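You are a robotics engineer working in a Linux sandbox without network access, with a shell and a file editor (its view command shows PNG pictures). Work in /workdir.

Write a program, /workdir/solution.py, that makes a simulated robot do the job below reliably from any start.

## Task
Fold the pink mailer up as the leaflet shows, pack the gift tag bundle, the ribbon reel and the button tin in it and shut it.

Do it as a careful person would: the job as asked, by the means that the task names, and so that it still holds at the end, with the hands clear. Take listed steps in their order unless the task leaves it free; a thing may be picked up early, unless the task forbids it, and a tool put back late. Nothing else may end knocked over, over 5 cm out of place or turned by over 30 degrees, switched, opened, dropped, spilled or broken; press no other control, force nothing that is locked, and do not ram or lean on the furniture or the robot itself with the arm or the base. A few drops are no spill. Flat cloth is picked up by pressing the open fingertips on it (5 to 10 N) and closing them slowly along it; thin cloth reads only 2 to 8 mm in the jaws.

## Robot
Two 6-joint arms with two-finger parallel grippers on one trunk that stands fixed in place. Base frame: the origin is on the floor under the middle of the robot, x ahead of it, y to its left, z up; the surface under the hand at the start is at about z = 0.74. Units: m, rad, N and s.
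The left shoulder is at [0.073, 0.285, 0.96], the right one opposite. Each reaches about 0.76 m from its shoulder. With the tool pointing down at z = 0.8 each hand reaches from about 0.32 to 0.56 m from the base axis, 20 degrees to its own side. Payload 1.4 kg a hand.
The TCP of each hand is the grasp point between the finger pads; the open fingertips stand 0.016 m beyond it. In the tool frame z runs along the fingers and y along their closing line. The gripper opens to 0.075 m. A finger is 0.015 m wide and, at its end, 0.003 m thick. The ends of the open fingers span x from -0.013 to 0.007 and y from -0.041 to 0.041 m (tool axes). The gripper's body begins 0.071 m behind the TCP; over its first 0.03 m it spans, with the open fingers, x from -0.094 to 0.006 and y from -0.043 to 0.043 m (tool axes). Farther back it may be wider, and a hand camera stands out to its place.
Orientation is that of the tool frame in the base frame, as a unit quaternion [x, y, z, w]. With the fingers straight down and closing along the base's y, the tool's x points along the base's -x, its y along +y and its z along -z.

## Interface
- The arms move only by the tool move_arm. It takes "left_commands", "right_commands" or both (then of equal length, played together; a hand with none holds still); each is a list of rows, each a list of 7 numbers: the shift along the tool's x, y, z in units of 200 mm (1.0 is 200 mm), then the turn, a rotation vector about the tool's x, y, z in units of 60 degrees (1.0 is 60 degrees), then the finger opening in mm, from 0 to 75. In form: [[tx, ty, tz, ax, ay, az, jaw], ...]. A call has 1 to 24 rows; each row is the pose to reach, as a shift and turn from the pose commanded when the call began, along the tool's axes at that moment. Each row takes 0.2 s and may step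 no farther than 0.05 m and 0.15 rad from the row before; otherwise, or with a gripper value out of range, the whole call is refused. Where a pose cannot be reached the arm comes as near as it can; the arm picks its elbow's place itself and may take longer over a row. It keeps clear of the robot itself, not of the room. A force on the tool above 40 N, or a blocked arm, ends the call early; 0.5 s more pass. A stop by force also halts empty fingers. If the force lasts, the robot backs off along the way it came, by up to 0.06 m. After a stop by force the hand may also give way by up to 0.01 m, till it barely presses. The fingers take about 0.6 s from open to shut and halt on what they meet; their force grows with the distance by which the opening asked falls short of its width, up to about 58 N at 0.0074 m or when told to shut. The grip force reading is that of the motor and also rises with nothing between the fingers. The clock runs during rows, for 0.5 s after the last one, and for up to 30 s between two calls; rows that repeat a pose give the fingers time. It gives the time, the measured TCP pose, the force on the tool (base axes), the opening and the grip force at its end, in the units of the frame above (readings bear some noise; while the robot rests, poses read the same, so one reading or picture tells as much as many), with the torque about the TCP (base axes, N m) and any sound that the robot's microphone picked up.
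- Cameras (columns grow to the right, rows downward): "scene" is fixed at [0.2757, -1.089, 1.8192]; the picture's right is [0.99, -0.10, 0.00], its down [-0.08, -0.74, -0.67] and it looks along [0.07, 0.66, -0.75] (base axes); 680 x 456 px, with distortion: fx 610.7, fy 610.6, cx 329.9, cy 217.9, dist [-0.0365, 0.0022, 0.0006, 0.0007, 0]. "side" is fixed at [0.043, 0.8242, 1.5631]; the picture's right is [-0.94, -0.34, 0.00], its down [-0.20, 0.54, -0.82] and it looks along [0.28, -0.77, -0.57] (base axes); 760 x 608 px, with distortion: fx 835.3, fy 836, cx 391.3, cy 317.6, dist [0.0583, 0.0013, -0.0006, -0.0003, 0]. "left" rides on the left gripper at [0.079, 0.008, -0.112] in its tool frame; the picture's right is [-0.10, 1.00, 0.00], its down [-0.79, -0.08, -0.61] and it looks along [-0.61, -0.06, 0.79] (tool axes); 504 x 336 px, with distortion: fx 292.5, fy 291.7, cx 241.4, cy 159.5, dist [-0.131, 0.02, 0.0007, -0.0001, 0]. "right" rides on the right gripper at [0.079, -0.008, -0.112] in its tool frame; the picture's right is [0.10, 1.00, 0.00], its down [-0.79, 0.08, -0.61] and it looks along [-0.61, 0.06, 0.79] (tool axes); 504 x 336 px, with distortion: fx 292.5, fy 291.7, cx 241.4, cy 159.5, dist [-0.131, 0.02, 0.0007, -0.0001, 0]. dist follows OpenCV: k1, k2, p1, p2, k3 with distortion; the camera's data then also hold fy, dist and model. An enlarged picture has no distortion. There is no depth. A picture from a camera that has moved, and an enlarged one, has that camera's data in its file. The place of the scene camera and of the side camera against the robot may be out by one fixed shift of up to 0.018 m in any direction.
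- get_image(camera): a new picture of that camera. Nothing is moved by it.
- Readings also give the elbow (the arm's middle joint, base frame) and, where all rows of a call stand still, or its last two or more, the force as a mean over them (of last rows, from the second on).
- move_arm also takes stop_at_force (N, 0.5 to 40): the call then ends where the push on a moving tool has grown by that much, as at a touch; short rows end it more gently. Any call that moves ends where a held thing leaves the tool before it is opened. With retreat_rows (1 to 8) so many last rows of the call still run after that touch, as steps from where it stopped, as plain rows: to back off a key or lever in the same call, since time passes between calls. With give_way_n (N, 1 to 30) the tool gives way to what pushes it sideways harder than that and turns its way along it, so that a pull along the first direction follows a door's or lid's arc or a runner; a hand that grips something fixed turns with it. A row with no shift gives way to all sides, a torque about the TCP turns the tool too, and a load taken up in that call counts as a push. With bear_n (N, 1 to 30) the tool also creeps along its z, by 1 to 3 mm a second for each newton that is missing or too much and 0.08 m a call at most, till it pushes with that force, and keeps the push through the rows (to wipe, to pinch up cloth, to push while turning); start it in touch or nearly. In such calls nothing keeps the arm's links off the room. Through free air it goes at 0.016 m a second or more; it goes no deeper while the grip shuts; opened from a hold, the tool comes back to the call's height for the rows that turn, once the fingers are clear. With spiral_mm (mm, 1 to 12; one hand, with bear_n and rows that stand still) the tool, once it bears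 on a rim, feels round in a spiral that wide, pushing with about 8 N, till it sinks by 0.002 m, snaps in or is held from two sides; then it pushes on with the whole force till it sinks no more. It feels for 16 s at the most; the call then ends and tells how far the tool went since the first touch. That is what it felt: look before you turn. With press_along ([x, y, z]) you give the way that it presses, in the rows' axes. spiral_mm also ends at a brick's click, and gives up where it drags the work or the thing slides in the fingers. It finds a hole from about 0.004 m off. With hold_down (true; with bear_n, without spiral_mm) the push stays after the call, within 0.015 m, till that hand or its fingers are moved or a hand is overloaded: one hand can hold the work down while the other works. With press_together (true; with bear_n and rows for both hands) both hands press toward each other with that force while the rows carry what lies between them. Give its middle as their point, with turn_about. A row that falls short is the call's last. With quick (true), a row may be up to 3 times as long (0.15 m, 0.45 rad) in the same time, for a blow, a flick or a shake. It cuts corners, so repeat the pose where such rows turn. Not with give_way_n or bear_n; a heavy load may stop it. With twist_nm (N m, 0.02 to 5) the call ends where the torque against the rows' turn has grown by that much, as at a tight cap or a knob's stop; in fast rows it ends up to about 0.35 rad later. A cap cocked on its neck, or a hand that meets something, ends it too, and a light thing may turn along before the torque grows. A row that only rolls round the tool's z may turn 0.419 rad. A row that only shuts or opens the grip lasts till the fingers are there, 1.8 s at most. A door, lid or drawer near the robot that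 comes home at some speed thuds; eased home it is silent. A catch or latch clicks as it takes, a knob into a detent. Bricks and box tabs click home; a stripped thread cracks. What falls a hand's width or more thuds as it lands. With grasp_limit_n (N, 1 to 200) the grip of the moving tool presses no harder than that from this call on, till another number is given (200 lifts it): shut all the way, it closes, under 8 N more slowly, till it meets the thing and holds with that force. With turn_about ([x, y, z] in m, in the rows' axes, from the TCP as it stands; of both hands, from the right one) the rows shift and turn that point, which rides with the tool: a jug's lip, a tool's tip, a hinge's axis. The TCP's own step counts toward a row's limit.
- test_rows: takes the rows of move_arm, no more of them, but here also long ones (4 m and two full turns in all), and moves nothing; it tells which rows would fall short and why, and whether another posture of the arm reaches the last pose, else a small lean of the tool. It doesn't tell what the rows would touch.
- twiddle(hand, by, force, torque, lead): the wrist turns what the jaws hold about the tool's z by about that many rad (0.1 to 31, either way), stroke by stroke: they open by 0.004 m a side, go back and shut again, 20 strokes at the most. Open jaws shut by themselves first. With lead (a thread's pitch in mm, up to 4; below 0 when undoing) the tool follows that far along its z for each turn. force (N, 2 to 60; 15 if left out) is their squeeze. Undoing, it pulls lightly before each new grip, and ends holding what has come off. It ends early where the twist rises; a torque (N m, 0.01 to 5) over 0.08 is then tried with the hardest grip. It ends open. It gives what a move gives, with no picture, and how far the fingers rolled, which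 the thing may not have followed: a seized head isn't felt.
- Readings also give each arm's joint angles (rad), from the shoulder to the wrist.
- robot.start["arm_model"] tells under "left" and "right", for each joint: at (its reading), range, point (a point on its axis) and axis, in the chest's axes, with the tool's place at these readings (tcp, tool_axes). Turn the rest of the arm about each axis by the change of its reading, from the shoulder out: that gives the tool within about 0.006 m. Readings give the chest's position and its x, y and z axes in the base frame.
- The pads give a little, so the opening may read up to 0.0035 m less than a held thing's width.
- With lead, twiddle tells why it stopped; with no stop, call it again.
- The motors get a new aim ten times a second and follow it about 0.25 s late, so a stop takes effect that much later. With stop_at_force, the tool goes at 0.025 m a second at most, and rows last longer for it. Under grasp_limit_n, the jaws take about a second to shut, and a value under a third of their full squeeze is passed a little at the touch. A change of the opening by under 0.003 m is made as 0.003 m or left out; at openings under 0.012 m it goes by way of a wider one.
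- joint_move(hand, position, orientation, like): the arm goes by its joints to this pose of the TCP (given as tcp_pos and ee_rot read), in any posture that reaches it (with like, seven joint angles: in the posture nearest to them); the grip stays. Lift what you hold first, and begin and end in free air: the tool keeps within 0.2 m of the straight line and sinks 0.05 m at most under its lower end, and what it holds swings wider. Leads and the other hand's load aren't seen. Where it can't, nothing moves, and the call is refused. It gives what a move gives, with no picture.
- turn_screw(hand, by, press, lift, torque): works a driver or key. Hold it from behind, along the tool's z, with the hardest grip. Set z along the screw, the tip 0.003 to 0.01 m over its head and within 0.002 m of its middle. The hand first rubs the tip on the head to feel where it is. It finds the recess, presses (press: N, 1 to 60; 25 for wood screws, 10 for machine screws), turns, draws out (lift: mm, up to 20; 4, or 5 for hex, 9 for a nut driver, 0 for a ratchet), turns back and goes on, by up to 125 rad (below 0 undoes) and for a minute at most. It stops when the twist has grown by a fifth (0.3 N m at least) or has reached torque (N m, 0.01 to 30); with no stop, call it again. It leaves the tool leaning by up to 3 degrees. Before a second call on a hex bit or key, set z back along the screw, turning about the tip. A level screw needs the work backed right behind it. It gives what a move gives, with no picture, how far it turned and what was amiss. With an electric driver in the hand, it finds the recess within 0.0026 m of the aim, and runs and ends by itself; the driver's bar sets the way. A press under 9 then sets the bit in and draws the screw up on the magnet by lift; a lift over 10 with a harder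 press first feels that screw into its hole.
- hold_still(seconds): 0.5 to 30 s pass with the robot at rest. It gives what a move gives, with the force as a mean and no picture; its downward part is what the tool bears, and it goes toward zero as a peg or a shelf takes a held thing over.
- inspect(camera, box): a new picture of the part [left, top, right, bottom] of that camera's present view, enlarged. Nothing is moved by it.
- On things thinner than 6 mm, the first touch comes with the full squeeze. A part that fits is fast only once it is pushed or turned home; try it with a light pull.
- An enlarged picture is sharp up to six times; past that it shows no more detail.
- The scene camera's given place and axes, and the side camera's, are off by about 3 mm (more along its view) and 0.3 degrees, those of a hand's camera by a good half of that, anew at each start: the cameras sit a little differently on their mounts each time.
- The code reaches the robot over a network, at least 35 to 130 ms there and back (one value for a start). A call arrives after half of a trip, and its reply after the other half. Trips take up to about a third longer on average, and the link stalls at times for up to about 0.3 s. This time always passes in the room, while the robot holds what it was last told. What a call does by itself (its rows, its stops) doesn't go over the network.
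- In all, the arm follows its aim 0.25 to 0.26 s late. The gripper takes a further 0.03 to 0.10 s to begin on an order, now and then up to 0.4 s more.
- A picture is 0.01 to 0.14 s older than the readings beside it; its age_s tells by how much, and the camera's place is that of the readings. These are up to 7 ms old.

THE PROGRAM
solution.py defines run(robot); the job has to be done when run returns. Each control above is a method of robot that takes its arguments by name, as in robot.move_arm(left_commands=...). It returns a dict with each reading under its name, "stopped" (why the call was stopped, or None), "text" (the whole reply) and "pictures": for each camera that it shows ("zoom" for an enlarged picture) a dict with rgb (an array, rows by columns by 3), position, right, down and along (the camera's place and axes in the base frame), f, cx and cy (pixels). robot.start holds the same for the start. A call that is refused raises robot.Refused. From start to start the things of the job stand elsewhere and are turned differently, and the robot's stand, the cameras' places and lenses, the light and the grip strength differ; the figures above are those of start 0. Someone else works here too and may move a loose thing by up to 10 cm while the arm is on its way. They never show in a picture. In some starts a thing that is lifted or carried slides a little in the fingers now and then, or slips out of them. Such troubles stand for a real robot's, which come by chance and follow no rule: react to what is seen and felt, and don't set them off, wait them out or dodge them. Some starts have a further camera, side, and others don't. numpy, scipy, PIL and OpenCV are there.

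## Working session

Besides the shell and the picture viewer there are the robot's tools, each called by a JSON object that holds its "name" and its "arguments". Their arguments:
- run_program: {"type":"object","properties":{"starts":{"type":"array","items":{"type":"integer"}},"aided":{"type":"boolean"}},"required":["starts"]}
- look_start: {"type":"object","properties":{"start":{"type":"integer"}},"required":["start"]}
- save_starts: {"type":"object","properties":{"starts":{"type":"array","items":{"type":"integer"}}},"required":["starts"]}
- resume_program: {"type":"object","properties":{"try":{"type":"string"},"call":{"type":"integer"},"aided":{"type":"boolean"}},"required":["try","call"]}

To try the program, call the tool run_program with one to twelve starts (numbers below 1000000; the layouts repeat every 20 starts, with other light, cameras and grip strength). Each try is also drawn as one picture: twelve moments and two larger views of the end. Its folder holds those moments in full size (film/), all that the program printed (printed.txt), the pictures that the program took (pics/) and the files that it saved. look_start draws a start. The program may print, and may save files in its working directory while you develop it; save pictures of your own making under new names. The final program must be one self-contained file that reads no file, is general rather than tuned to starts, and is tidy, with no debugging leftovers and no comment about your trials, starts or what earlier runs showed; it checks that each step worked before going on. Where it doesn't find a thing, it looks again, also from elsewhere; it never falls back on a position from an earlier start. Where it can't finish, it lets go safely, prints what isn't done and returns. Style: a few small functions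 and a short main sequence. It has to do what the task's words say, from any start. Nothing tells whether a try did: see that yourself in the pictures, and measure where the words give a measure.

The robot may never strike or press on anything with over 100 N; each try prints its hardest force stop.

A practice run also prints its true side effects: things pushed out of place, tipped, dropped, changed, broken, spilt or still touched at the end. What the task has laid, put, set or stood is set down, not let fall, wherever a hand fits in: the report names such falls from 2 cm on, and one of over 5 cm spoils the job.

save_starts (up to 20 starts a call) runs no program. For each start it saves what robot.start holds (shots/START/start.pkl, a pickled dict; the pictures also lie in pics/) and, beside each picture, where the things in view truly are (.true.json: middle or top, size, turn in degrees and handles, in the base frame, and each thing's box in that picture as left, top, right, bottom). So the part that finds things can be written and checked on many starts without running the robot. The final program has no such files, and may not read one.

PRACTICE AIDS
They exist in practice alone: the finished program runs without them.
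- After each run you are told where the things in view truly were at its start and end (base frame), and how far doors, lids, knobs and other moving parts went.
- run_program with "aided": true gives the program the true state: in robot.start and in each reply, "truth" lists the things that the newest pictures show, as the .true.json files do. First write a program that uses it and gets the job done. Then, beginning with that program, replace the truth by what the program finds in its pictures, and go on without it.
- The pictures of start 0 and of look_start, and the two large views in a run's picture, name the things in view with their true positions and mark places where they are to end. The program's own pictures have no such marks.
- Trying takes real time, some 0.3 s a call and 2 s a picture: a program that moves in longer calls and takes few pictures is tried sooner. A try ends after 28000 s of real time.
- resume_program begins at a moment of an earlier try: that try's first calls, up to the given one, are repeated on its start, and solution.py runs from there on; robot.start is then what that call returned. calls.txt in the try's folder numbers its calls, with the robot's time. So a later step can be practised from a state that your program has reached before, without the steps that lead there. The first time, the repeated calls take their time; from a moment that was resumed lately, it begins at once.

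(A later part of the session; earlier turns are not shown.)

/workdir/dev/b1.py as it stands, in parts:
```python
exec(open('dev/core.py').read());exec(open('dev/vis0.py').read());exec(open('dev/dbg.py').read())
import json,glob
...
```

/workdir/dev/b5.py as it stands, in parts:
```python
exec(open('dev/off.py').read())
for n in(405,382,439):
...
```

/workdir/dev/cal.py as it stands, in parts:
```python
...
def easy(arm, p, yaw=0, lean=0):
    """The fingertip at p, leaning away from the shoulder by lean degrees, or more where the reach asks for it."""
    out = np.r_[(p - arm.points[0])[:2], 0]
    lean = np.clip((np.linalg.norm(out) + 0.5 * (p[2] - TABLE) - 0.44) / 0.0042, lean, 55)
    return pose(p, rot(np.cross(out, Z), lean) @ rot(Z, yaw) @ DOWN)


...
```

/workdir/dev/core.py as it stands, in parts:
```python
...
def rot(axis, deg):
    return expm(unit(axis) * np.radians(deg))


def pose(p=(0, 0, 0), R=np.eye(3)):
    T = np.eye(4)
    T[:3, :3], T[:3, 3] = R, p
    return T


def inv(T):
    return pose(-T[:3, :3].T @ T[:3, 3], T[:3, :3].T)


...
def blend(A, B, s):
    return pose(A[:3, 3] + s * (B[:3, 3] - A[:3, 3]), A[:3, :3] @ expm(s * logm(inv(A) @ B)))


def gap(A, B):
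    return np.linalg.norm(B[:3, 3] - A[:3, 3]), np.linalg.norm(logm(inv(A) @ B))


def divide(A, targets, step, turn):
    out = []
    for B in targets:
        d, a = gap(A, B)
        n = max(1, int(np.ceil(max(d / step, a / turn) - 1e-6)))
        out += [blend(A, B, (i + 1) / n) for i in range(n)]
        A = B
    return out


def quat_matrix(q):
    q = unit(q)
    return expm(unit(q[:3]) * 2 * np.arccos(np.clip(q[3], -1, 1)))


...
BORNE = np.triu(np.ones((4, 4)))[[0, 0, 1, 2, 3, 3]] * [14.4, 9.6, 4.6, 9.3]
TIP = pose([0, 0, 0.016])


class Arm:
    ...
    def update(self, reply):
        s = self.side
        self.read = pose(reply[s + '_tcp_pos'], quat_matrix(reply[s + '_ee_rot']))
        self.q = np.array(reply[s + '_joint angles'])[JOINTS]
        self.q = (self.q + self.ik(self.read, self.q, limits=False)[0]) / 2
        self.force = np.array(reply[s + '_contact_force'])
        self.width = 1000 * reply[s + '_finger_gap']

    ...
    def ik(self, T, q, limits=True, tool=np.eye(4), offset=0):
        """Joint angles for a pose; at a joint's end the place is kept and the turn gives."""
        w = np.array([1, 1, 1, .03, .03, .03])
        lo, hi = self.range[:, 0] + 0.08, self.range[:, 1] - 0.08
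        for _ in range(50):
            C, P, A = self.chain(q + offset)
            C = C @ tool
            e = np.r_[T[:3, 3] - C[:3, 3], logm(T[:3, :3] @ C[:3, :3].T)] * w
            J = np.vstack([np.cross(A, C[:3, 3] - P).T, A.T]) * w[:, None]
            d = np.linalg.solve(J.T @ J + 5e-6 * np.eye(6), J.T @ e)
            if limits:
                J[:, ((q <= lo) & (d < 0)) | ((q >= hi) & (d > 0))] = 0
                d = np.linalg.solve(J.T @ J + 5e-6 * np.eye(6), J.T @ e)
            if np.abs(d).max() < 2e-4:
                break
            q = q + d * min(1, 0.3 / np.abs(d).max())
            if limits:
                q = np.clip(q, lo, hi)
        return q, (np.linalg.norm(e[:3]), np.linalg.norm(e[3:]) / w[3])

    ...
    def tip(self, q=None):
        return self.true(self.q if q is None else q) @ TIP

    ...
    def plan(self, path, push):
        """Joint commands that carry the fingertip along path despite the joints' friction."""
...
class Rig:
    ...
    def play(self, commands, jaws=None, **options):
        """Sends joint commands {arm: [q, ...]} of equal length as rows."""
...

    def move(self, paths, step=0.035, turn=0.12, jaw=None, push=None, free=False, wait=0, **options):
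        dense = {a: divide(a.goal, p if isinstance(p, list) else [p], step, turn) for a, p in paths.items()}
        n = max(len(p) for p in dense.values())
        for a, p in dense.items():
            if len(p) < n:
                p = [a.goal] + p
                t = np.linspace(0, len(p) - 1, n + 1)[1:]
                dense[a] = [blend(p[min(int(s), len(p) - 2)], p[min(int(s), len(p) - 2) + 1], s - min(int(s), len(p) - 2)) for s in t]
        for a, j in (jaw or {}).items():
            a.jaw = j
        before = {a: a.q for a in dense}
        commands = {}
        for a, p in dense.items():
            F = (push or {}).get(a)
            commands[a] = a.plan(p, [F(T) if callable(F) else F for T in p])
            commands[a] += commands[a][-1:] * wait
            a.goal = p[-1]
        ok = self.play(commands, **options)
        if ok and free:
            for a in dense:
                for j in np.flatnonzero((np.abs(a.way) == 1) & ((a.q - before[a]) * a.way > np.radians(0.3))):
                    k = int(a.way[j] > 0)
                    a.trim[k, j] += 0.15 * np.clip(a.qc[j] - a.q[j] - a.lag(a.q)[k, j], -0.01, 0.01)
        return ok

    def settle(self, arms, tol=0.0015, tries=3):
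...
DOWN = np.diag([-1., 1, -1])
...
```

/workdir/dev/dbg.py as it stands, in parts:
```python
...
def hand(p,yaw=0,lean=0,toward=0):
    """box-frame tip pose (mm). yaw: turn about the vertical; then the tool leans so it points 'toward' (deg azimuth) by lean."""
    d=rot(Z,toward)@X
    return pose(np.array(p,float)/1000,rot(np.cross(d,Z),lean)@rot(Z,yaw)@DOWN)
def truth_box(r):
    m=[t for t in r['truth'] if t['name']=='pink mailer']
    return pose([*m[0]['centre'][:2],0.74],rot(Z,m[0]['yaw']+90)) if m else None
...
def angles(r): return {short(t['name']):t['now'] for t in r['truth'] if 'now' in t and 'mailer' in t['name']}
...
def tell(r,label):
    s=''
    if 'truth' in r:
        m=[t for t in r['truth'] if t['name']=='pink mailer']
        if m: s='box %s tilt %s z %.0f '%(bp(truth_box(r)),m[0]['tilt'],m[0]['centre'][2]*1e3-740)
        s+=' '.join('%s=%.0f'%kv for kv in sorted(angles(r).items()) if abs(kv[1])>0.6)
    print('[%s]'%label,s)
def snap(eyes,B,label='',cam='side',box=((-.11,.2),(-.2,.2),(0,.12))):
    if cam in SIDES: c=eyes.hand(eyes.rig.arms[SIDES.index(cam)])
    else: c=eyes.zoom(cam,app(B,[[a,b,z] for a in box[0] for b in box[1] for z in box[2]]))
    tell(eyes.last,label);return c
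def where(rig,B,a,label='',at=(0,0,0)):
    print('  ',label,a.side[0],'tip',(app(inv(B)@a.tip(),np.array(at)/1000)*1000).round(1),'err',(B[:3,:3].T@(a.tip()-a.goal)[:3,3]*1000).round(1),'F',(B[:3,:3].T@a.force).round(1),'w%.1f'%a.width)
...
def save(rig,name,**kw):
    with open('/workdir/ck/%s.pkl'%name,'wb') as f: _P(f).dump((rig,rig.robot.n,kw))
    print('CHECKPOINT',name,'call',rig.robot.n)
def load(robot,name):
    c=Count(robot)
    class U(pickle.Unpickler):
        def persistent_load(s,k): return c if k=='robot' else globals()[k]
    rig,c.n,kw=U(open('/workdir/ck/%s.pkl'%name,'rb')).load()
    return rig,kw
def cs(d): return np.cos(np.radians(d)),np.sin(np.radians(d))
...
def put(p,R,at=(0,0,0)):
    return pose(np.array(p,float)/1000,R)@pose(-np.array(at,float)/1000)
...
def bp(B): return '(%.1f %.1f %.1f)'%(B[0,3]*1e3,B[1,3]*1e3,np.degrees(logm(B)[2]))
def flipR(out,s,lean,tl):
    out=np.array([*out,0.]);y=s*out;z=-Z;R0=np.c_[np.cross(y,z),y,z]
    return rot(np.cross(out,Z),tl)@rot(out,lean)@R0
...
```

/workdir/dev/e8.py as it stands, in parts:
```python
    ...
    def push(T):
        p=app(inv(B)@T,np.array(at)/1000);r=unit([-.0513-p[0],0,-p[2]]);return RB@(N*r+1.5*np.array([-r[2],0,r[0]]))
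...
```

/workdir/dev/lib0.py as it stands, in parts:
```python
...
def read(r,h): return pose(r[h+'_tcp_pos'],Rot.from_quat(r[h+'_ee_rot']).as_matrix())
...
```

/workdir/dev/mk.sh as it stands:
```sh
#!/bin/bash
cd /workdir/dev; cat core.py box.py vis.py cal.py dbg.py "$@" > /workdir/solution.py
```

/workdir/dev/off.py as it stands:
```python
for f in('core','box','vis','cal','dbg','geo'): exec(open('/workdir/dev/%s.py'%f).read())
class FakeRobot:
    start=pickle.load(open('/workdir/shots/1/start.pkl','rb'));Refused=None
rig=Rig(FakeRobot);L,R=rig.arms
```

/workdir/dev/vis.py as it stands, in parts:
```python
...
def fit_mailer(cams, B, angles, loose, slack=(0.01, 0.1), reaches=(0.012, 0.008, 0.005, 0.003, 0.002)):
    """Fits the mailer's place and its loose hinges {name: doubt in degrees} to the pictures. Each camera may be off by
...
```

View /tmp/m.png

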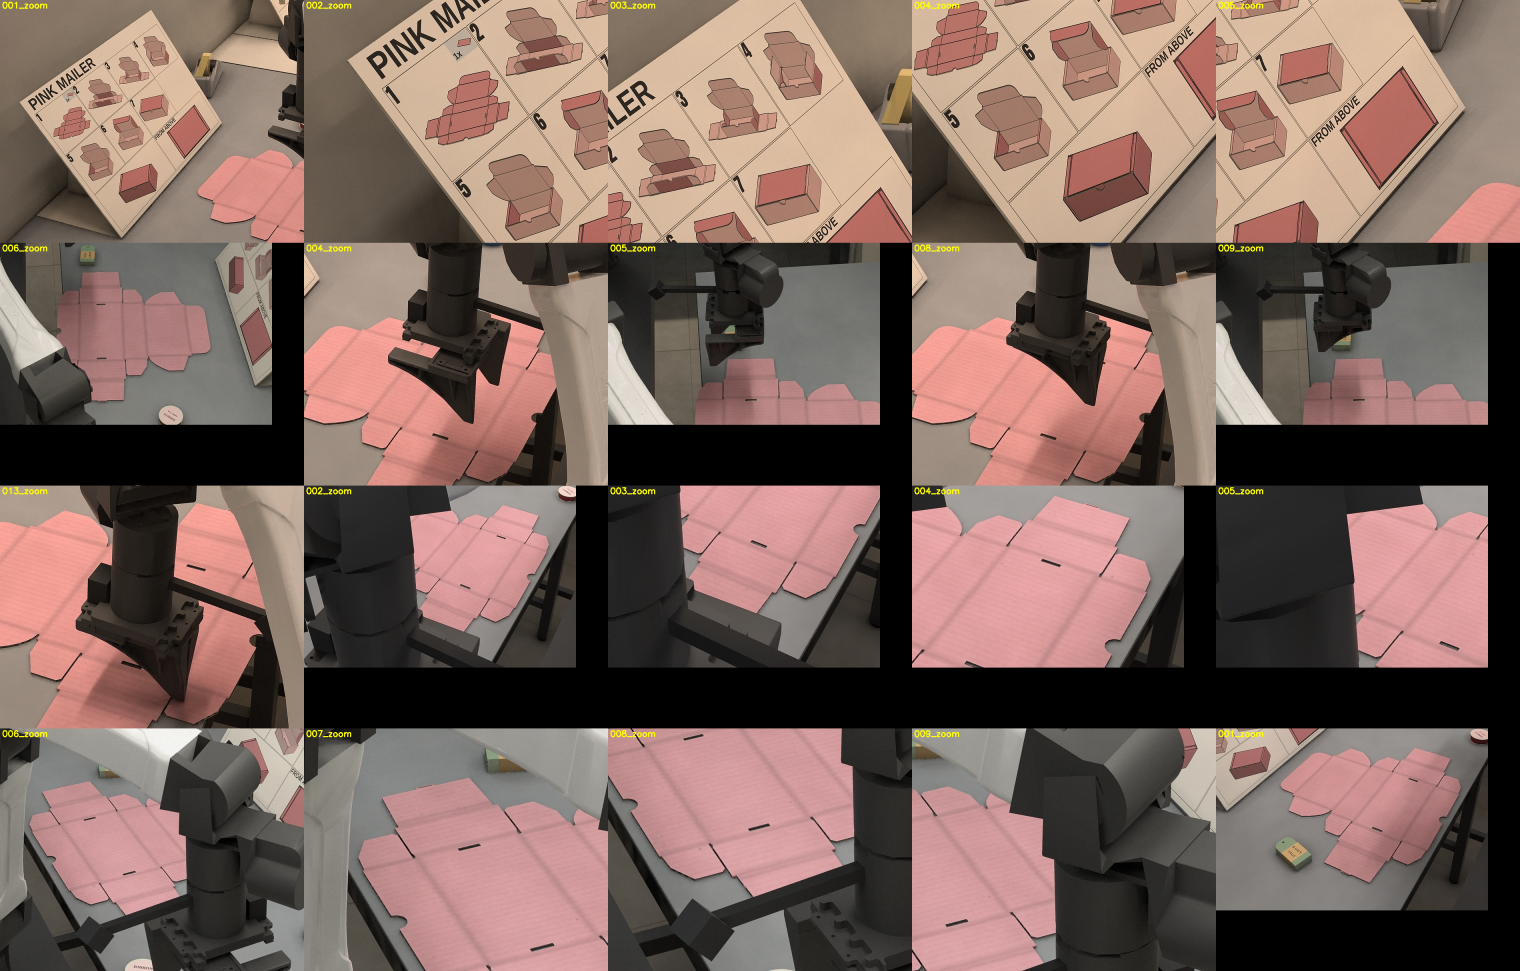

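```bash
cd /workdir; cat > /tmp/t.py <<'E'
exec(open('dev/off.py').read())
def maxtilt(a,B,p,out,s,w,lean=0):
    best=None;q=np.radians([40,50,90,40,90,0])
    for tl in range(-5,66,5):
        T=B@put(p,flipR(out,s,lean,tl),[0,-s*w/2,0])
        q,e=a.ik(T,q,tool=TIP)
        m=np.degrees(np.minimum(q-a.range[:,0],a.range[:,1]-q))
        if e[0]>.001 or e[1]>.02 or m.min()<11: break
        best=tl
    return best
for name,p,out,s,w in(('front',[-33,-40,3],(-1,0),1,68),('wingR',[160,-62,3],(0,-1),-1,62),('earR',[34,-105,3],(1,0),-1,66),('earL',[34,105,3],(1,0),-1,66),('innerR',[-20,-135,3],(0,-1),-1,66)):
    print(name)
    for x in(.31,.36,.42,.48):
        print(' x',x,[(y,[maxtilt(R,pose([x,y/1000,.74],rot(Z,psi)),p,out,s,w) for psi in(-30,-15,0,15)]) for y in(-150,-75,0)])
E
python /tmp/t.py
```

```text
front
 x 0.31 [(-150, [55, 50, 45, 40]), (-75, [55, 50, 40, 40]), (0, [60, 45, 35, 30])]
 x 0.36 [(-150, [50, 40, 40, 35]), (-75, [50, 40, 35, 30]), (0, [45, 35, 30, 25])]
 x 0.42 [(-150, [40, 30, 30, 30]), (-75, [35, 30, 25, 25]), (0, [35, 25, 20, 20])]
 x 0.48 [(-150, [25, 25, 20, 20]), (-75, [25, 20, 20, 15]), (0, [15, 15, 10, 10])]
wingR
 x 0.31 [(-150, [35, 35, 40, 45]), (-75, [30, 25, 25, 20]), (0, [25, 20, 10, -5])]
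 x 0.36 [(-150, [25, 25, 20, None]), (-75, [20, 15, 5, None]), (0, [15, 10, None, None])]
 x 0.42 [(-150, [10, 0, None, None]), (-75, [10, -5, None, None]), (0, [5, None, None, None])]
 x 0.48 [(-150, [None, None, None, None]), (-75, [-5, None, None, None]), (0, [None, None, None, None])]
earR
 x 0.31 [(-150, [65, 45, 40, 45]), (-75, [65, 65, 60, 55]), (0, [65, 65, 65, 65])]
 x 0.36 [(-150, [65, 60, 55, 55]), (-75, [65, 65, 60, 60]), (0, [65, 65, 65, 65])]
 x 0.42 [(-150, [65, 65, 60, 60]), (-75, [65, 65, 65, 65]), (0, [65, 65, 65, None])]
 x 0.48 [(-150, [65, 65, 65, None]), (-75, [65, 65, None, None]), (0, [65, None, None, None])]
earL
 x 0.31 [(-150, [65, 65, 65, 65]), (-75, [65, 65, 65, 65]), (0, [None, None, None, None])]
 x 0.36 [(-150, [65, 65, 65, 65]), (-75, [None, None, None, 65]), (0, [None, None, None, None])]
 x 0.42 [(-150, [None, None, None, 65]), (-75, [None, None, None, None]), (0, [None, None, None, None])]
 x 0.48 [(-150, [None, None, None, None]), (-75, [None, None, None, None]), (0, [None, None, None, None])]
innerR
 x 0.31 [(-150, [60, 65, 65, 65]), (-75, [50, 55, 60, 65]), (0, [40, 45, 45, 55])]
 x 0.36 [(-150, [55, 60, 65, 65]), (-75, [45, 50, 55, 65]), (0, [35, 40, 45, 50])]
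 x 0.42 [(-150, [45, 50, 60, 65]), (-75, [40, 40, 50, 60]), (0, [30, 35, 35, 45])]
 x 0.48 [(-150, [40, 45, 55, 65]), (-75, [30, 35, 40, 55]), (0, [25, 25, 25, 30])]
```

```bash
cd /workdir; cat > dev/f7.py <<'E'
def run(robot):
    rig,kw=load(robot,'s4');B=B0=kw['B'];eyes=kw['eyes'];L,R=rig.arms
    out=np.array([0,-1,0.])
    def W(a,rho): return np.array([0,-153.3,1.5])+rho*(out*cs(a)[0]+Z*cs(a)[1])
    def look(l): snap(eyes,B0,l,'right')
    HL=lambda z:B@hand([0,120,z],0,20,-70)
    Rm=flipR((0,-1),-1,0,0)
    rig.move({L:HL(40),R:B@put(W(115,70),Rm)},jaw={L:0,R:0},free=True,grasp_limit_n=200)
    rig.move({L:HL(3),R:B@put(W(115,38),Rm)},step=.012)
    rig.move({L:HL(3)},push={L:-8*Z})
    for end in(25,-5):
        rig.move({R:[B@put(W(a,38)+[0,2,3],Rm) for a in np.arange(100,end-1,-15)]});where(rig,B,R);look('pushed')
        rig.robot.hold_still(seconds=4)
        rig.move({R:[B@put(W(a,38),Rm) for a in np.arange(end+15,116,15)]});look('rest')
E
dev/mk.sh f7.py
```

```text
(no output)
```

{"name": "resume_program", "arguments": {"try": "029_start1", "call": 134, "aided": true}}

```text
start 1: the program ran to its end; ended at 492 s after 13 calls; force stops 0; side effects: mailer left side is still touched; picture: runs/030_start1/film.png
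truly, at the start (base frame, m): pink mailer middle [0.405, -0.036, 0.741], turned -103.0 degrees; gift tag bundle middle [0.417, 0.226, 0.748], turned -166.0 degrees; pink mailer inside top [0.409, -0.037, 0.743], turned -103.0 degrees; ribbon reel middle [0.456, -0.34, 0.748], turned -132.0 degrees; button tin middle [0.591, -0.317, 0.748], turned 127.0 degrees; pink mailer front wall middle [0.329, -0.019, 0.741], turned to 0.0 degrees (shut 90.0, open 0.0); pink mailer right inner wall middle [0.366, -0.211, 0.741], turned to 0.0 degrees (shut 90.0, open 0.0); pink mailer left front ear middle [0.354, 0.09, 0.741], turned to -0.0 degrees (shut 90.0, open 0.0); pink mailer right wall top middle [0.372, -0.183, 0.741], turned to -0.0 degrees (shut 90.0, open 0.0); pink mailer right outer wall middle [0.379, -0.154, 0.741], turned to -0.0 degrees (shut 90.0, open 0.0); pink mailer right front ear middle [0.306, -0.129, 0.741], turned to -0.0 degrees (shut 90.0, open 0.0); pink mailer left outer wall middle [0.431, 0.081, 0.741], turned to -0.0 degrees (shut 90.0, open 0.0); pink mailer right back ear middle [0.455, -0.163, 0.741], turned to 0.0 degrees (shut 90.0, open 0.0); pink mailer left wall top middle [0.437, 0.11, 0.741], turned to -0.0 degrees (shut 90.0, open 0.0); pink mailer left inner wall middle [0.444, 0.138, 0.741], turned to -0.0 degrees (shut 90.0, open 0.0); pink mailer right lid wing middle [0.534, -0.169, 0.741], turned to 0.0 degrees (shut 90.0, open 0.0)
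truly, at the end (base frame, m): pink mailer middle [0.42, -0.026, 0.742], turned -91.0 degrees; gift tag bundle middle [0.423, 0.339, 0.748], turned -180.0 degrees; pink mailer inside top [0.424, -0.026, 0.743], turned -91.0 degrees; ribbon reel middle [0.456, -0.34, 0.748], turned -132.0 degrees; button tin middle [0.591, -0.317, 0.748], turned 127.0 degrees; pink mailer left outer wall middle [0.423, 0.094, 0.741], turned to 0.2 degrees (shut 90.0, open 0.0); pink mailer left wall top middle [0.424, 0.124, 0.741], turned to 0.1 degrees (shut 90.0, open 0.0); pink mailer right outer wall middle [0.418, -0.146, 0.742], turned to -0.7 degrees (shut 90.0, open 0.0); pink mailer right wall top middle [0.417, -0.176, 0.742], turned to -1.4 degrees (shut 90.0, open 0.0); pink mailer right inner wall middle [0.416, -0.203, 0.751], turned to 23.0 degrees (shut 90.0, open 0.0); pink mailer left inner wall middle [0.425, 0.153, 0.742], turned to 0.0 degrees (shut 90.0, open 0.0); pink mailer left front ear middle [0.346, 0.088, 0.742], turned to 0.3 degrees (shut 90.0, open 0.0); pink mailer left back ear middle [0.5, 0.085, 0.742], turned to 0.3 degrees (shut 90.0, open 0.0); pink mailer right front ear middle [0.341, -0.136, 0.743], turned to 0.2 degrees (shut 90.0, open 0.0); pink mailer right back ear middle [0.494, -0.14, 0.742], turned to 0.2 degrees (shut 90.0, open 0.0); pink mailer front wall middle [0.343, -0.024, 0.742], turned to 0.8 degrees (shut 90.0, open 0.0)
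truly, parts that move: pink mailer front wall turns from 90 (shut) to 0 (open) degrees: 0 at the start, 0 to 1.2 on the way, 0.8 at the end; pink mailer right inner wall turns from 90 (shut) to 0 (open) degrees: 0 at the start, 0 to 114.9 on the way, 23 at the end; pink mailer left front ear turns from 90 (shut) to 0 (open) degrees: -0 at the start, -0 to 0.3 on the way, 0.3 at the end; pink mailer right wall top turns from 90 (shut) to 0 (open) degrees: -0 at the start, -4.6 to 6.6 on the way, -1.4 at the end; pink mailer right outer wall turns from 90 (shut) to 0 (open) degrees: -0 at the start, -1 to 1.1 on the way, -0.7 at the end; pink mailer right front ear turns from 90 (shut) to 0 (open) degrees: -0 at the start, -0 to 0.3 on the way, 0.2 at the end; pink mailer left outer wall turns from 90 (shut) to 0 (open) degrees: -0 at the start, -0 to 0.4 on the way, 0.2 at the end; pink mailer right back ear turns from 90 (shut) to 0 (open) degrees: 0 at the start, 0 to 0.2 on the way, 0.2 at the end
    r tip [  -0.6 -180.8   15.9] err [-0.6  4.9 -4.7] F [-0.2  1.8  3.5] w0.0
[pushed] box (420.0 -26.0 -1.0) tilt 0 z 2 Rin=29 Rto=-4 fr=1
[rest] box (420.0 -26.0 -1.0) tilt 0 z 2 Rin=46 Rto=-1 fr=1
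    r tip [  -1.4 -184.1    2.7] err [-1.4  5.1  1.5] F [0.5 1.1 9.6] w0.0
[pushed] box (420.0 -26.0 -1.0) tilt 0 z 2 Rin=5 Rou=-1 Rto=-5 fr=1
[rest] box (420.0 -26.0 -1.0) tilt 0 z 2 Rin=23 Rou=-1 Rto=-1 fr=1
```

```bash
cd /workdir
python - <<'E'
s=open('dev/core.py').read()
a=s.index('def divide(');b=s.index('def quat_matrix')
s=s[:a]+'''def spread(poses, step, turn):
    """Places along a list of poses, counted in poses, that lie at most a step and a turn apart."""
    counts = [max(1, int(np.ceil(max(np.divide(gap(A, B), (step, turn))) - 1e-6))) for A, B in zip(poses, poses[1:])]
    return np.concatenate([i + np.arange(1, n + 1) / n for i, n in enumerate(counts)])


def between(poses, s):
    i = min(int(s), len(poses) - 2)
    return blend(poses[i], poses[i + 1], s - i)


def divide(A, targets, step, turn):
    return [between([A] + targets, s) for s in spread([A] + targets, step, turn)]


'''+s[b:]
a=s.index('    def move(self');b=s.index('        if ok and free:')
s=s[:a]+'''    def move(self, paths, step=0.035, turn=0.12, jaw={}, push={}, free=False, wait=0, **options):
        """Carries each arm's fingertip through its poses; jaw is an opening or one per pose, push a force on the work."""
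        paths = {a: [a.goal] + (p if isinstance(p, list) else [p]) for a, p in paths.items()}
        places = {a: spread(p, step, turn) for a, p in paths.items()}
        n = max(map(len, places.values()))
        before, commands, jaws = {a: a.q for a in paths}, {}, {}
        for a, p in paths.items():
            s = np.interp(np.linspace(0, 1, n + 1)[1:], np.linspace(0, 1, len(places[a]) + 1), np.r_[0, places[a]])
            dense, F, j = [between(p, x) for x in s], push.get(a), jaw.get(a, a.jaw)
            commands[a] = a.plan(dense, [F(T) if callable(F) else F for T in dense])
            jaws[a] = list(np.interp(s, range(len(p)), [a.jaw, *j])) if np.ndim(j) else [j] * n
            commands[a] += commands[a][-1:] * wait
            jaws[a] += jaws[a][-1:] * wait
        for a, p in paths.items():
            a.goal = p[-1]
        dense = paths
        ok = self.play(commands, jaws, **options)
'''+s[b:]
s=s.replace("lo, hi = self.range[:, 0] + 0.08, self.range[:, 1] - 0.08","lo, hi = self.range[:, 0] + MARGIN, self.range[:, 1] - MARGIN")
s=s.replace("TIP = pose([0, 0, 0.016])","TIP = pose([0, 0, 0.016])\nMARGIN = np.array([0.08, 0.08, 0.08, 0.15, 0.1, 0.1])")
open('dev/core.py','w').write(s)
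E
cat > dev/job.py <<'E'
def turned(arm, yaw=0, ahead=0, inward=0):
    """Fingers down, the wide side turned by yaw from ahead to the other arm, then pointing ahead and to the other arm."""
    return rot(-Y, ahead) @ rot(X, -arm.sign * inward) @ rot(Z, -arm.sign * yaw) @ DOWN


def cs(deg):
    return np.cos(np.radians(deg)), np.sin(np.radians(deg))


class Job:
    """The mailer's place and folds, and the moves on it. Places are in mm in the mailer's frame, v toward the arm's own side."""

    def at(self, arm, p, yaw=0, ahead=0, inward=0, finger=0):
        """The tool pose that has the fingertips' middle, or a point so many mm along the jaws from it, at p."""
        mirror = np.array([1, arm.sign, 1]) / 1000
        return self.B @ pose(mirror * p, turned(arm, yaw, ahead, inward)) @ pose(-mirror * Y * finger)

    def park(self, arm):
        return easy(arm, np.array([0.34, self.B[1, 3] / 2 + 0.28 * arm.sign, 0.88]), -30 * arm.sign, 10)

    def flip(self, arm, p, yaw, way, side, width, tilt):
        """Starts a fold on the flat blank: one fingertip presses at p, the other takes the panel's edge and swings it up."""
        def place(z, t, w):
            return self.at(arm, (*p, z), yaw, *np.multiply(way, t), finger=side * w / 2)

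        def press(T):
            F = -18 * Z
            return np.r_[F, np.cross(T[:3, 1] * arm.sign * side * width / 2000, F)]
        rig, wide = self.rig, min(width + 7, 75)
        rig.move({arm: place(60, -5, wide)}, jaw={arm: wide}, free=True)
        rig.move({arm: place(22, -5, wide)}, free=True)
        self.look([arm])
        rig.move({arm: place(12, -5, wide)})
        rig.settle([arm])
        where(rig, self.B, arm, 'hover')
        rig.move({arm: place(1, -5, wide)}, step=0.006)
        rig.move({arm: place(2, -5, wide)}, push={arm: press})
        rig.move({arm: place(2, -5, width)}, push={arm: press}, jaw={arm: 0}, wait=5, grasp_limit_n=16)
        where(rig, self.B, arm, 'squeeze')
        rig.move({arm: [place(2, t, width - t / 8) for t in (-4, -3, -1, 2, 6, *range(11, tilt, 5), tilt)]}, push={arm: press}, wait=10)
        where(rig, self.B, arm, 'up')
        snap(self.eyes, self.B, 'up', arm.side)
        held = arm.width
        rig.move({arm: arm.goal}, push={arm: press}, jaw={arm: held + 8})
        rig.move({arm: [arm.goal @ pose([0, 0, -0.03]), place(70, tilt / 2, width)]}, step=0.02)
        return held > width - 22

    def hold(self, arm, p, yaw=30, ahead=10, inward=30, force=9):
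        """Pins the mailer to the table with the shut fingertips."""
        def place(z):
            return self.at(arm, (*p, z), yaw, ahead, inward)
        self.rig.move({arm: [place(80), place(20)]}, jaw={arm: 0}, free=True, grasp_limit_n=200)
        self.rig.move({arm: place(4)}, step=0.006)
        self.rig.move({arm: place(4)}, push={arm: -force * Z})
        where(self.rig, self.B, arm, 'hold')

    def fold_front(self, arm, angle):
        def place(u, z):
            return self.at(arm, (u, 35, z), 90, 20, 20)
        rig = self.rig
        rig.move({arm: [place(-125, 70), place(-116, 9)]}, jaw={arm: 0}, free=True, step=0.025, grasp_limit_n=200)
        arc = [place(-51.3 - 38 * cs(a)[0] - 5 * cs(a)[1], 1.5 + 38 * cs(a)[1] - 5 * cs(a)[0]) for a in np.linspace(50, angle, 8)]
        rig.move({arm: [place(-98, 12)] + arc}, step=0.012)
        rig.settle([arm])
        where(rig, self.B, arm, 'pushed')
        snap(self.eyes, self.B, 'pushed', arm.side)
        rig.robot.hold_still(seconds=3)
        rig.move({arm: arc[:3:-1] + [place(-58, 50), place(-58, 90)]}, step=0.02)
E
cat >> dev/dbg.py <<'E'
KEY={'fr':'front','ba':'back','li':'lid','tufl':'flap'}
for t in'LR': KEY.update({t+'frea':'front ear'+t,t+'baea':'back ear'+t,t+'ou':'outer'+t,t+'to':'top'+t,t+'in':'inner'+t,t+'liwi':'wing'+t})
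def true_angles(r): return {KEY.get(k,k):v for k,v in angles(r).items()}
def tipfix(arm,shift,B): return (B[:3,:3].T@(shift@arm.tip()-arm.tip())[:3,3]*1000).round(1)
def aided_look(self,arms,*a,**k):
    cams=[];Bt=None
    for arm in arms:
        cams.append(self.eyes.hand(arm,(0.003,0.01)));r=self.eyes.last;self.angles.update(true_angles(r));Bt=truth_box(r) if truth_box(r) is not None else Bt
    prior=self.B
    B0=self.gauge@Bt
    B,_,sh,info,share=fit_mailer(cams,B0,self.angles,{},(.005,.02),(0.012,0.008,0.005,0.003,0.002))
    tell(r,'look');print('     fit-true',bp(inv(B0)@B),'moved',bp(inv(prior)@B),'tipfix',[tipfix(a,s,B).tolist() for a,s in zip(arms,sh)],np.sum([(0,1),*share.values()],0))
    self.B=B
    with open('look%03d.pkl'%self.rig.robot.n,'wb') as f: pickle.dump(dict(cams=[{k:v for k,v in c.items() if k!='red'} for c in cams],prior=prior,B=B,B0=B0,angles=dict(self.angles)),f)
def keep(job,name): save(job.rig,name,job=job)
def take(robot,name): return load(robot,name)[1]['job']
E
sed -i 's/^def cs(d).*$//' dev/dbg.py
cat > dev/mk.sh <<'E'
#!/bin/bash
cd /workdir/dev; cat core.py box.py vis.py cal.py job.py dbg.py "$@" > /workdir/solution.py
E
sed -i "s/'cal','dbg'/'cal','job','dbg'/" dev/off.py
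cat > dev/g1.py <<'E'
Job.look=aided_look
def run(robot):
    rig,kw=load(robot,'o0');L,R=rig.arms
    job=Job();job.rig,job.eyes,job.B,job.angles=rig,kw['eyes'],kw['B'],{}
    job.gauge=pose([-.0127,.0003,0])
    rig.move({L:job.park(L)},free=True)
    print(job.flip(R,(-36,40),90,(-1,0),1,68,30))
    print(job.flip(R,(-15,137),0,(0,-1),-1,68,36))
    rig.move({R:job.park(R)},free=True)
    print(job.flip(L,(-15,137),0,(0,-1),-1,68,36))
    rig.move({L:job.park(L)},free=True)
    job.look([L,R])
    keep(job,'g1')
    print(job.flip(R,(35,106),90,(1,0),-1,66,52))
    job.look([L,R])
    keep(job,'g2')
E
dev/mk.sh g1.py
```

```text
(no output)
```

{"name": "resume_program", "arguments": {"try": "025_start1", "call": 38, "aided": true}}

```text
start 1: the program ran to its end; ended at 123 s after 57 calls; force stops 0; side effects: none; picture: runs/031_start1/film.png
truly, at the start (base frame, m): pink mailer middle [0.405, -0.036, 0.741], turned -103.0 degrees; gift tag bundle middle [0.417, 0.226, 0.748], turned -166.0 degrees; pink mailer inside top [0.409, -0.037, 0.743], turned -103.0 degrees; ribbon reel middle [0.456, -0.34, 0.748], turned -132.0 degrees; button tin middle [0.591, -0.317, 0.748], turned 127.0 degrees; pink mailer front wall middle [0.329, -0.019, 0.741], turned to 0.0 degrees (shut 90.0, open 0.0); pink mailer right inner wall middle [0.366, -0.211, 0.741], turned to 0.0 degrees (shut 90.0, open 0.0); pink mailer left front ear middle [0.354, 0.09, 0.741], turned to -0.0 degrees (shut 90.0, open 0.0); pink mailer right wall top middle [0.372, -0.183, 0.741], turned to -0.0 degrees (shut 90.0, open 0.0); pink mailer right outer wall middle [0.379, -0.154, 0.741], turned to -0.0 degrees (shut 90.0, open 0.0); pink mailer right front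 ear middle [0.306, -0.129, 0.741], turned to -0.0 degrees (shut 90.0, open 0.0); pink mailer left outer wall middle [0.431, 0.081, 0.741], turned to -0.0 degrees (shut 90.0, open 0.0); pink mailer right back ear middle [0.455, -0.163, 0.741], turned to 0.0 degrees (shut 90.0, open 0.0); pink mailer left wall top middle [0.437, 0.11, 0.741], turned to -0.0 degrees (shut 90.0, open 0.0); pink mailer left inner wall middle [0.444, 0.138, 0.741], turned to -0.0 degrees (shut 90.0, open 0.0); pink mailer right lid wing middle [0.534, -0.169, 0.741], turned to 0.0 degrees (shut 90.0, open 0.0)
truly, at the end (base frame, m): pink mailer middle [0.364, -0.012, 0.742], turned -90.0 degrees; gift tag bundle middle [0.417, 0.232, 0.748], turned -175.0 degrees; pink mailer inside top [0.368, -0.012, 0.743], turned -90.0 degrees; ribbon reel middle [0.456, -0.34, 0.748], turned -132.0 degrees; button tin middle [0.591, -0.317, 0.748], turned 127.0 degrees; pink mailer right back ear middle [0.44, -0.125, 0.742], turned to 0.4 degrees (shut 90.0, open 0.0); pink mailer right outer wall middle [0.364, -0.132, 0.742], turned to 0.0 degrees (shut 90.0, open 0.0); pink mailer right wall top middle [0.364, -0.162, 0.742], turned to 0.9 degrees (shut 90.0, open 0.0); pink mailer right lid wing middle [0.519, -0.114, 0.742], turned to 0.1 degrees (shut 90.0, open 0.0); pink mailer right inner wall middle [0.364, -0.191, 0.744], turned to 4.8 degrees (shut 90.0, open 0.0); pink mailer back wall middle [0.442, -0.013, 0.742], turned to -0.0 degrees (shut 90.0, open 0.0); pink mailer right front ear middle [0.288, -0.125, 0.748], turned to 0.1 degrees (shut 90.0, open 0.0); pink mailer lid middle [0.519, -0.013, 0.742], turned to 0.0 degrees (shut 90.0, open 0.0); pink mailer left inner wall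 middle [0.364, 0.165, 0.749], turned to 16.0 degrees (shut 90.0, open 0.0); pink mailer front wall middle [0.287, -0.012, 0.748], turned to 14.7 degrees (shut 90.0, open 0.0); pink mailer left wall top middle [0.364, 0.137, 0.742], turned to 1.0 degrees (shut 90.0, open 0.0)
truly, parts that move: pink mailer front wall turns from 90 (shut) to 0 (open) degrees: 0 at the start, 0 to 14.7 on the way, 14.7 at the end; pink mailer right inner wall turns from 90 (shut) to 0 (open) degrees: 0 at the start, 0 to 4.8 on the way, 4.8 at the end; pink mailer left front ear turns from 90 (shut) to 0 (open) degrees: -0 at the start, -0 to 0.1 on the way, 0.1 at the end; pink mailer right wall top turns from 90 (shut) to 0 (open) degrees: -0 at the start, -0 to 0.9 on the way, 0.9 at the end; pink mailer right outer wall turns from 90 (shut) to 0 (open) degrees: -0 at the start, -0.2 to 0.2 on the way, 0 at the end; pink mailer right front ear turns from 90 (shut) to 0 (open) degrees: -0 at the start, -0 to 0.1 on the way, 0.1 at the end; pink mailer left outer wall turns from 90 (shut) to 0 (open) degrees: -0 at the start, -0.2 to 0.4 on the way, -0 at the end; pink mailer right back ear turns from 90 (shut) to 0 (open) degrees: 0 at the start, 0 to 0.4 on the way, 0.4 at the end
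[look] box (369.0 1.0 0.0) tilt 0 z 2 
     fit-true (0.4 0.4 0.1) moved (0.5 0.5 -0.1) tipfix [[-0.4, -0.8, -1.3]] [ 82 183]
   hover r tip [-74.8 -39.9   9.1] err [-1.4  0.1  0.4] F [-1.8 -3.5  1.2] w75.0
   squeeze r tip [-72.8 -38.6  -0.5] err [-2.9  1.4  0.4] F [-4.1 -1.4 20.8] w67.2
   up r tip [-49.4 -33.5   2.3] err [ 14.4   6.5 -15.8] F [ 0.2 -1.  16.4] w0.0
[up] box (363.0 3.0 -1.0) tilt 0 z 1 fr=15
False
[look] box (363.0 3.0 -1.0) tilt 0 z 2 fr=15
     fit-true (-0.0 0.2 0.3) moved (-6.4 1.8 -0.7) tipfix [[-0.1, -0.7, 0.6]] [152 223]
   hover r tip [ -14.  -173.9    8.4] err [ 1.   0.5 -0.3] F [ 0.3 -0.9  1.5] w74.8
   squeeze r tip [ -13.4 -180.2   -0.3] err [ 1.6 -9.3  0.7] F [ 0.9 -1.  22.7] w62.0
   up r tip [  -9.4 -153.4    2.9] err [  5.6   9.3 -17.7] F [-1.5 -0.6 15.7] w0.0
[up] box (364.0 -3.0 0.0) tilt 0 z 2 Rin=5 fr=15
False
[look] box (364.0 -2.0 0.0) tilt 0 z 2 Rin=5 Rto=1 fr=15
     fit-true (0.2 -1.4 -0.0) moved (1.3 -6.6 0.6) tipfix [[-0.1, 0.3, 0.5]] [127 199]
   hover l tip [-15.5 174.2   9. ] err [-0.5 -0.1  0.3] F [ 2.  -0.5 -3.5] w74.8
   squeeze l tip [-12.3 179.7  -1.6] err [ 2.7  8.9 -0.7] F [-3.1  0.3 21.9] w64.8
   up l tip [-12.  168.1  17.6] err [ 3.   5.4 -3.1] F [-3.1  5.5 19.9] w54.2
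[up] box (364.0 -3.0 0.0) tilt 0 z 2 Lin=40 Lto=3 Rin=5 Rto=1 fr=15
True
[look] box (365.0 -10.0 1.0) tilt 0 z 2 Lin=16 Lto=1 Rin=5 Rto=1
     fit-true (-1.1 -0.1 -0.2) moved (-0.4 -6.7 0.9) tipfix [[1.3, -1.6, 0.8], [0.1, 1.5, -1.0]] [416 613]
CHECKPOINT g1 call 80
[look] box (365.0 -10.0 1.0) tilt 0 z 2 Lin=16 Rin=5 Rto=1 fr=15
     fit-true (1.1 -0.2 -0.1) moved (2.2 -0.1 0.1) tipfix [[-0.3, -0.2, 1.1]] [127 281]
   hover r tip [  70.7 -105.2    9.4] err [-0.7  0.8  0.6] F [ 6.4  3.3 -2.7] w73.4
   squeeze r tip [  77.4 -103.5    0.3] err [9.5 2.5 1.2] F [ 4.5  1.9 15.5] w56.2
   up r tip [  39.1 -102.4    0.8] err [-14.2   3.6 -24.7] F [ 2.1  2.  11.4] w0.0
[up] box (368.0 -10.0 1.0) tilt 0 z 2 Lin=16 Lto=1 Rin=5 Rto=1 fr=15
False
[look] box (364.0 -12.0 0.0) tilt 0 z 2 Lin=16 Lto=1 Rin=5 Rto=1 fr=15
     fit-true (-0.2 -1.6 -0.0) moved (-2.3 -3.5 -0.9) tipfix [[1.5, -2.8, 0.7], [-0.9, 2.2, 0.3]] [383 591]
CHECKPOINT g2 call 95
```

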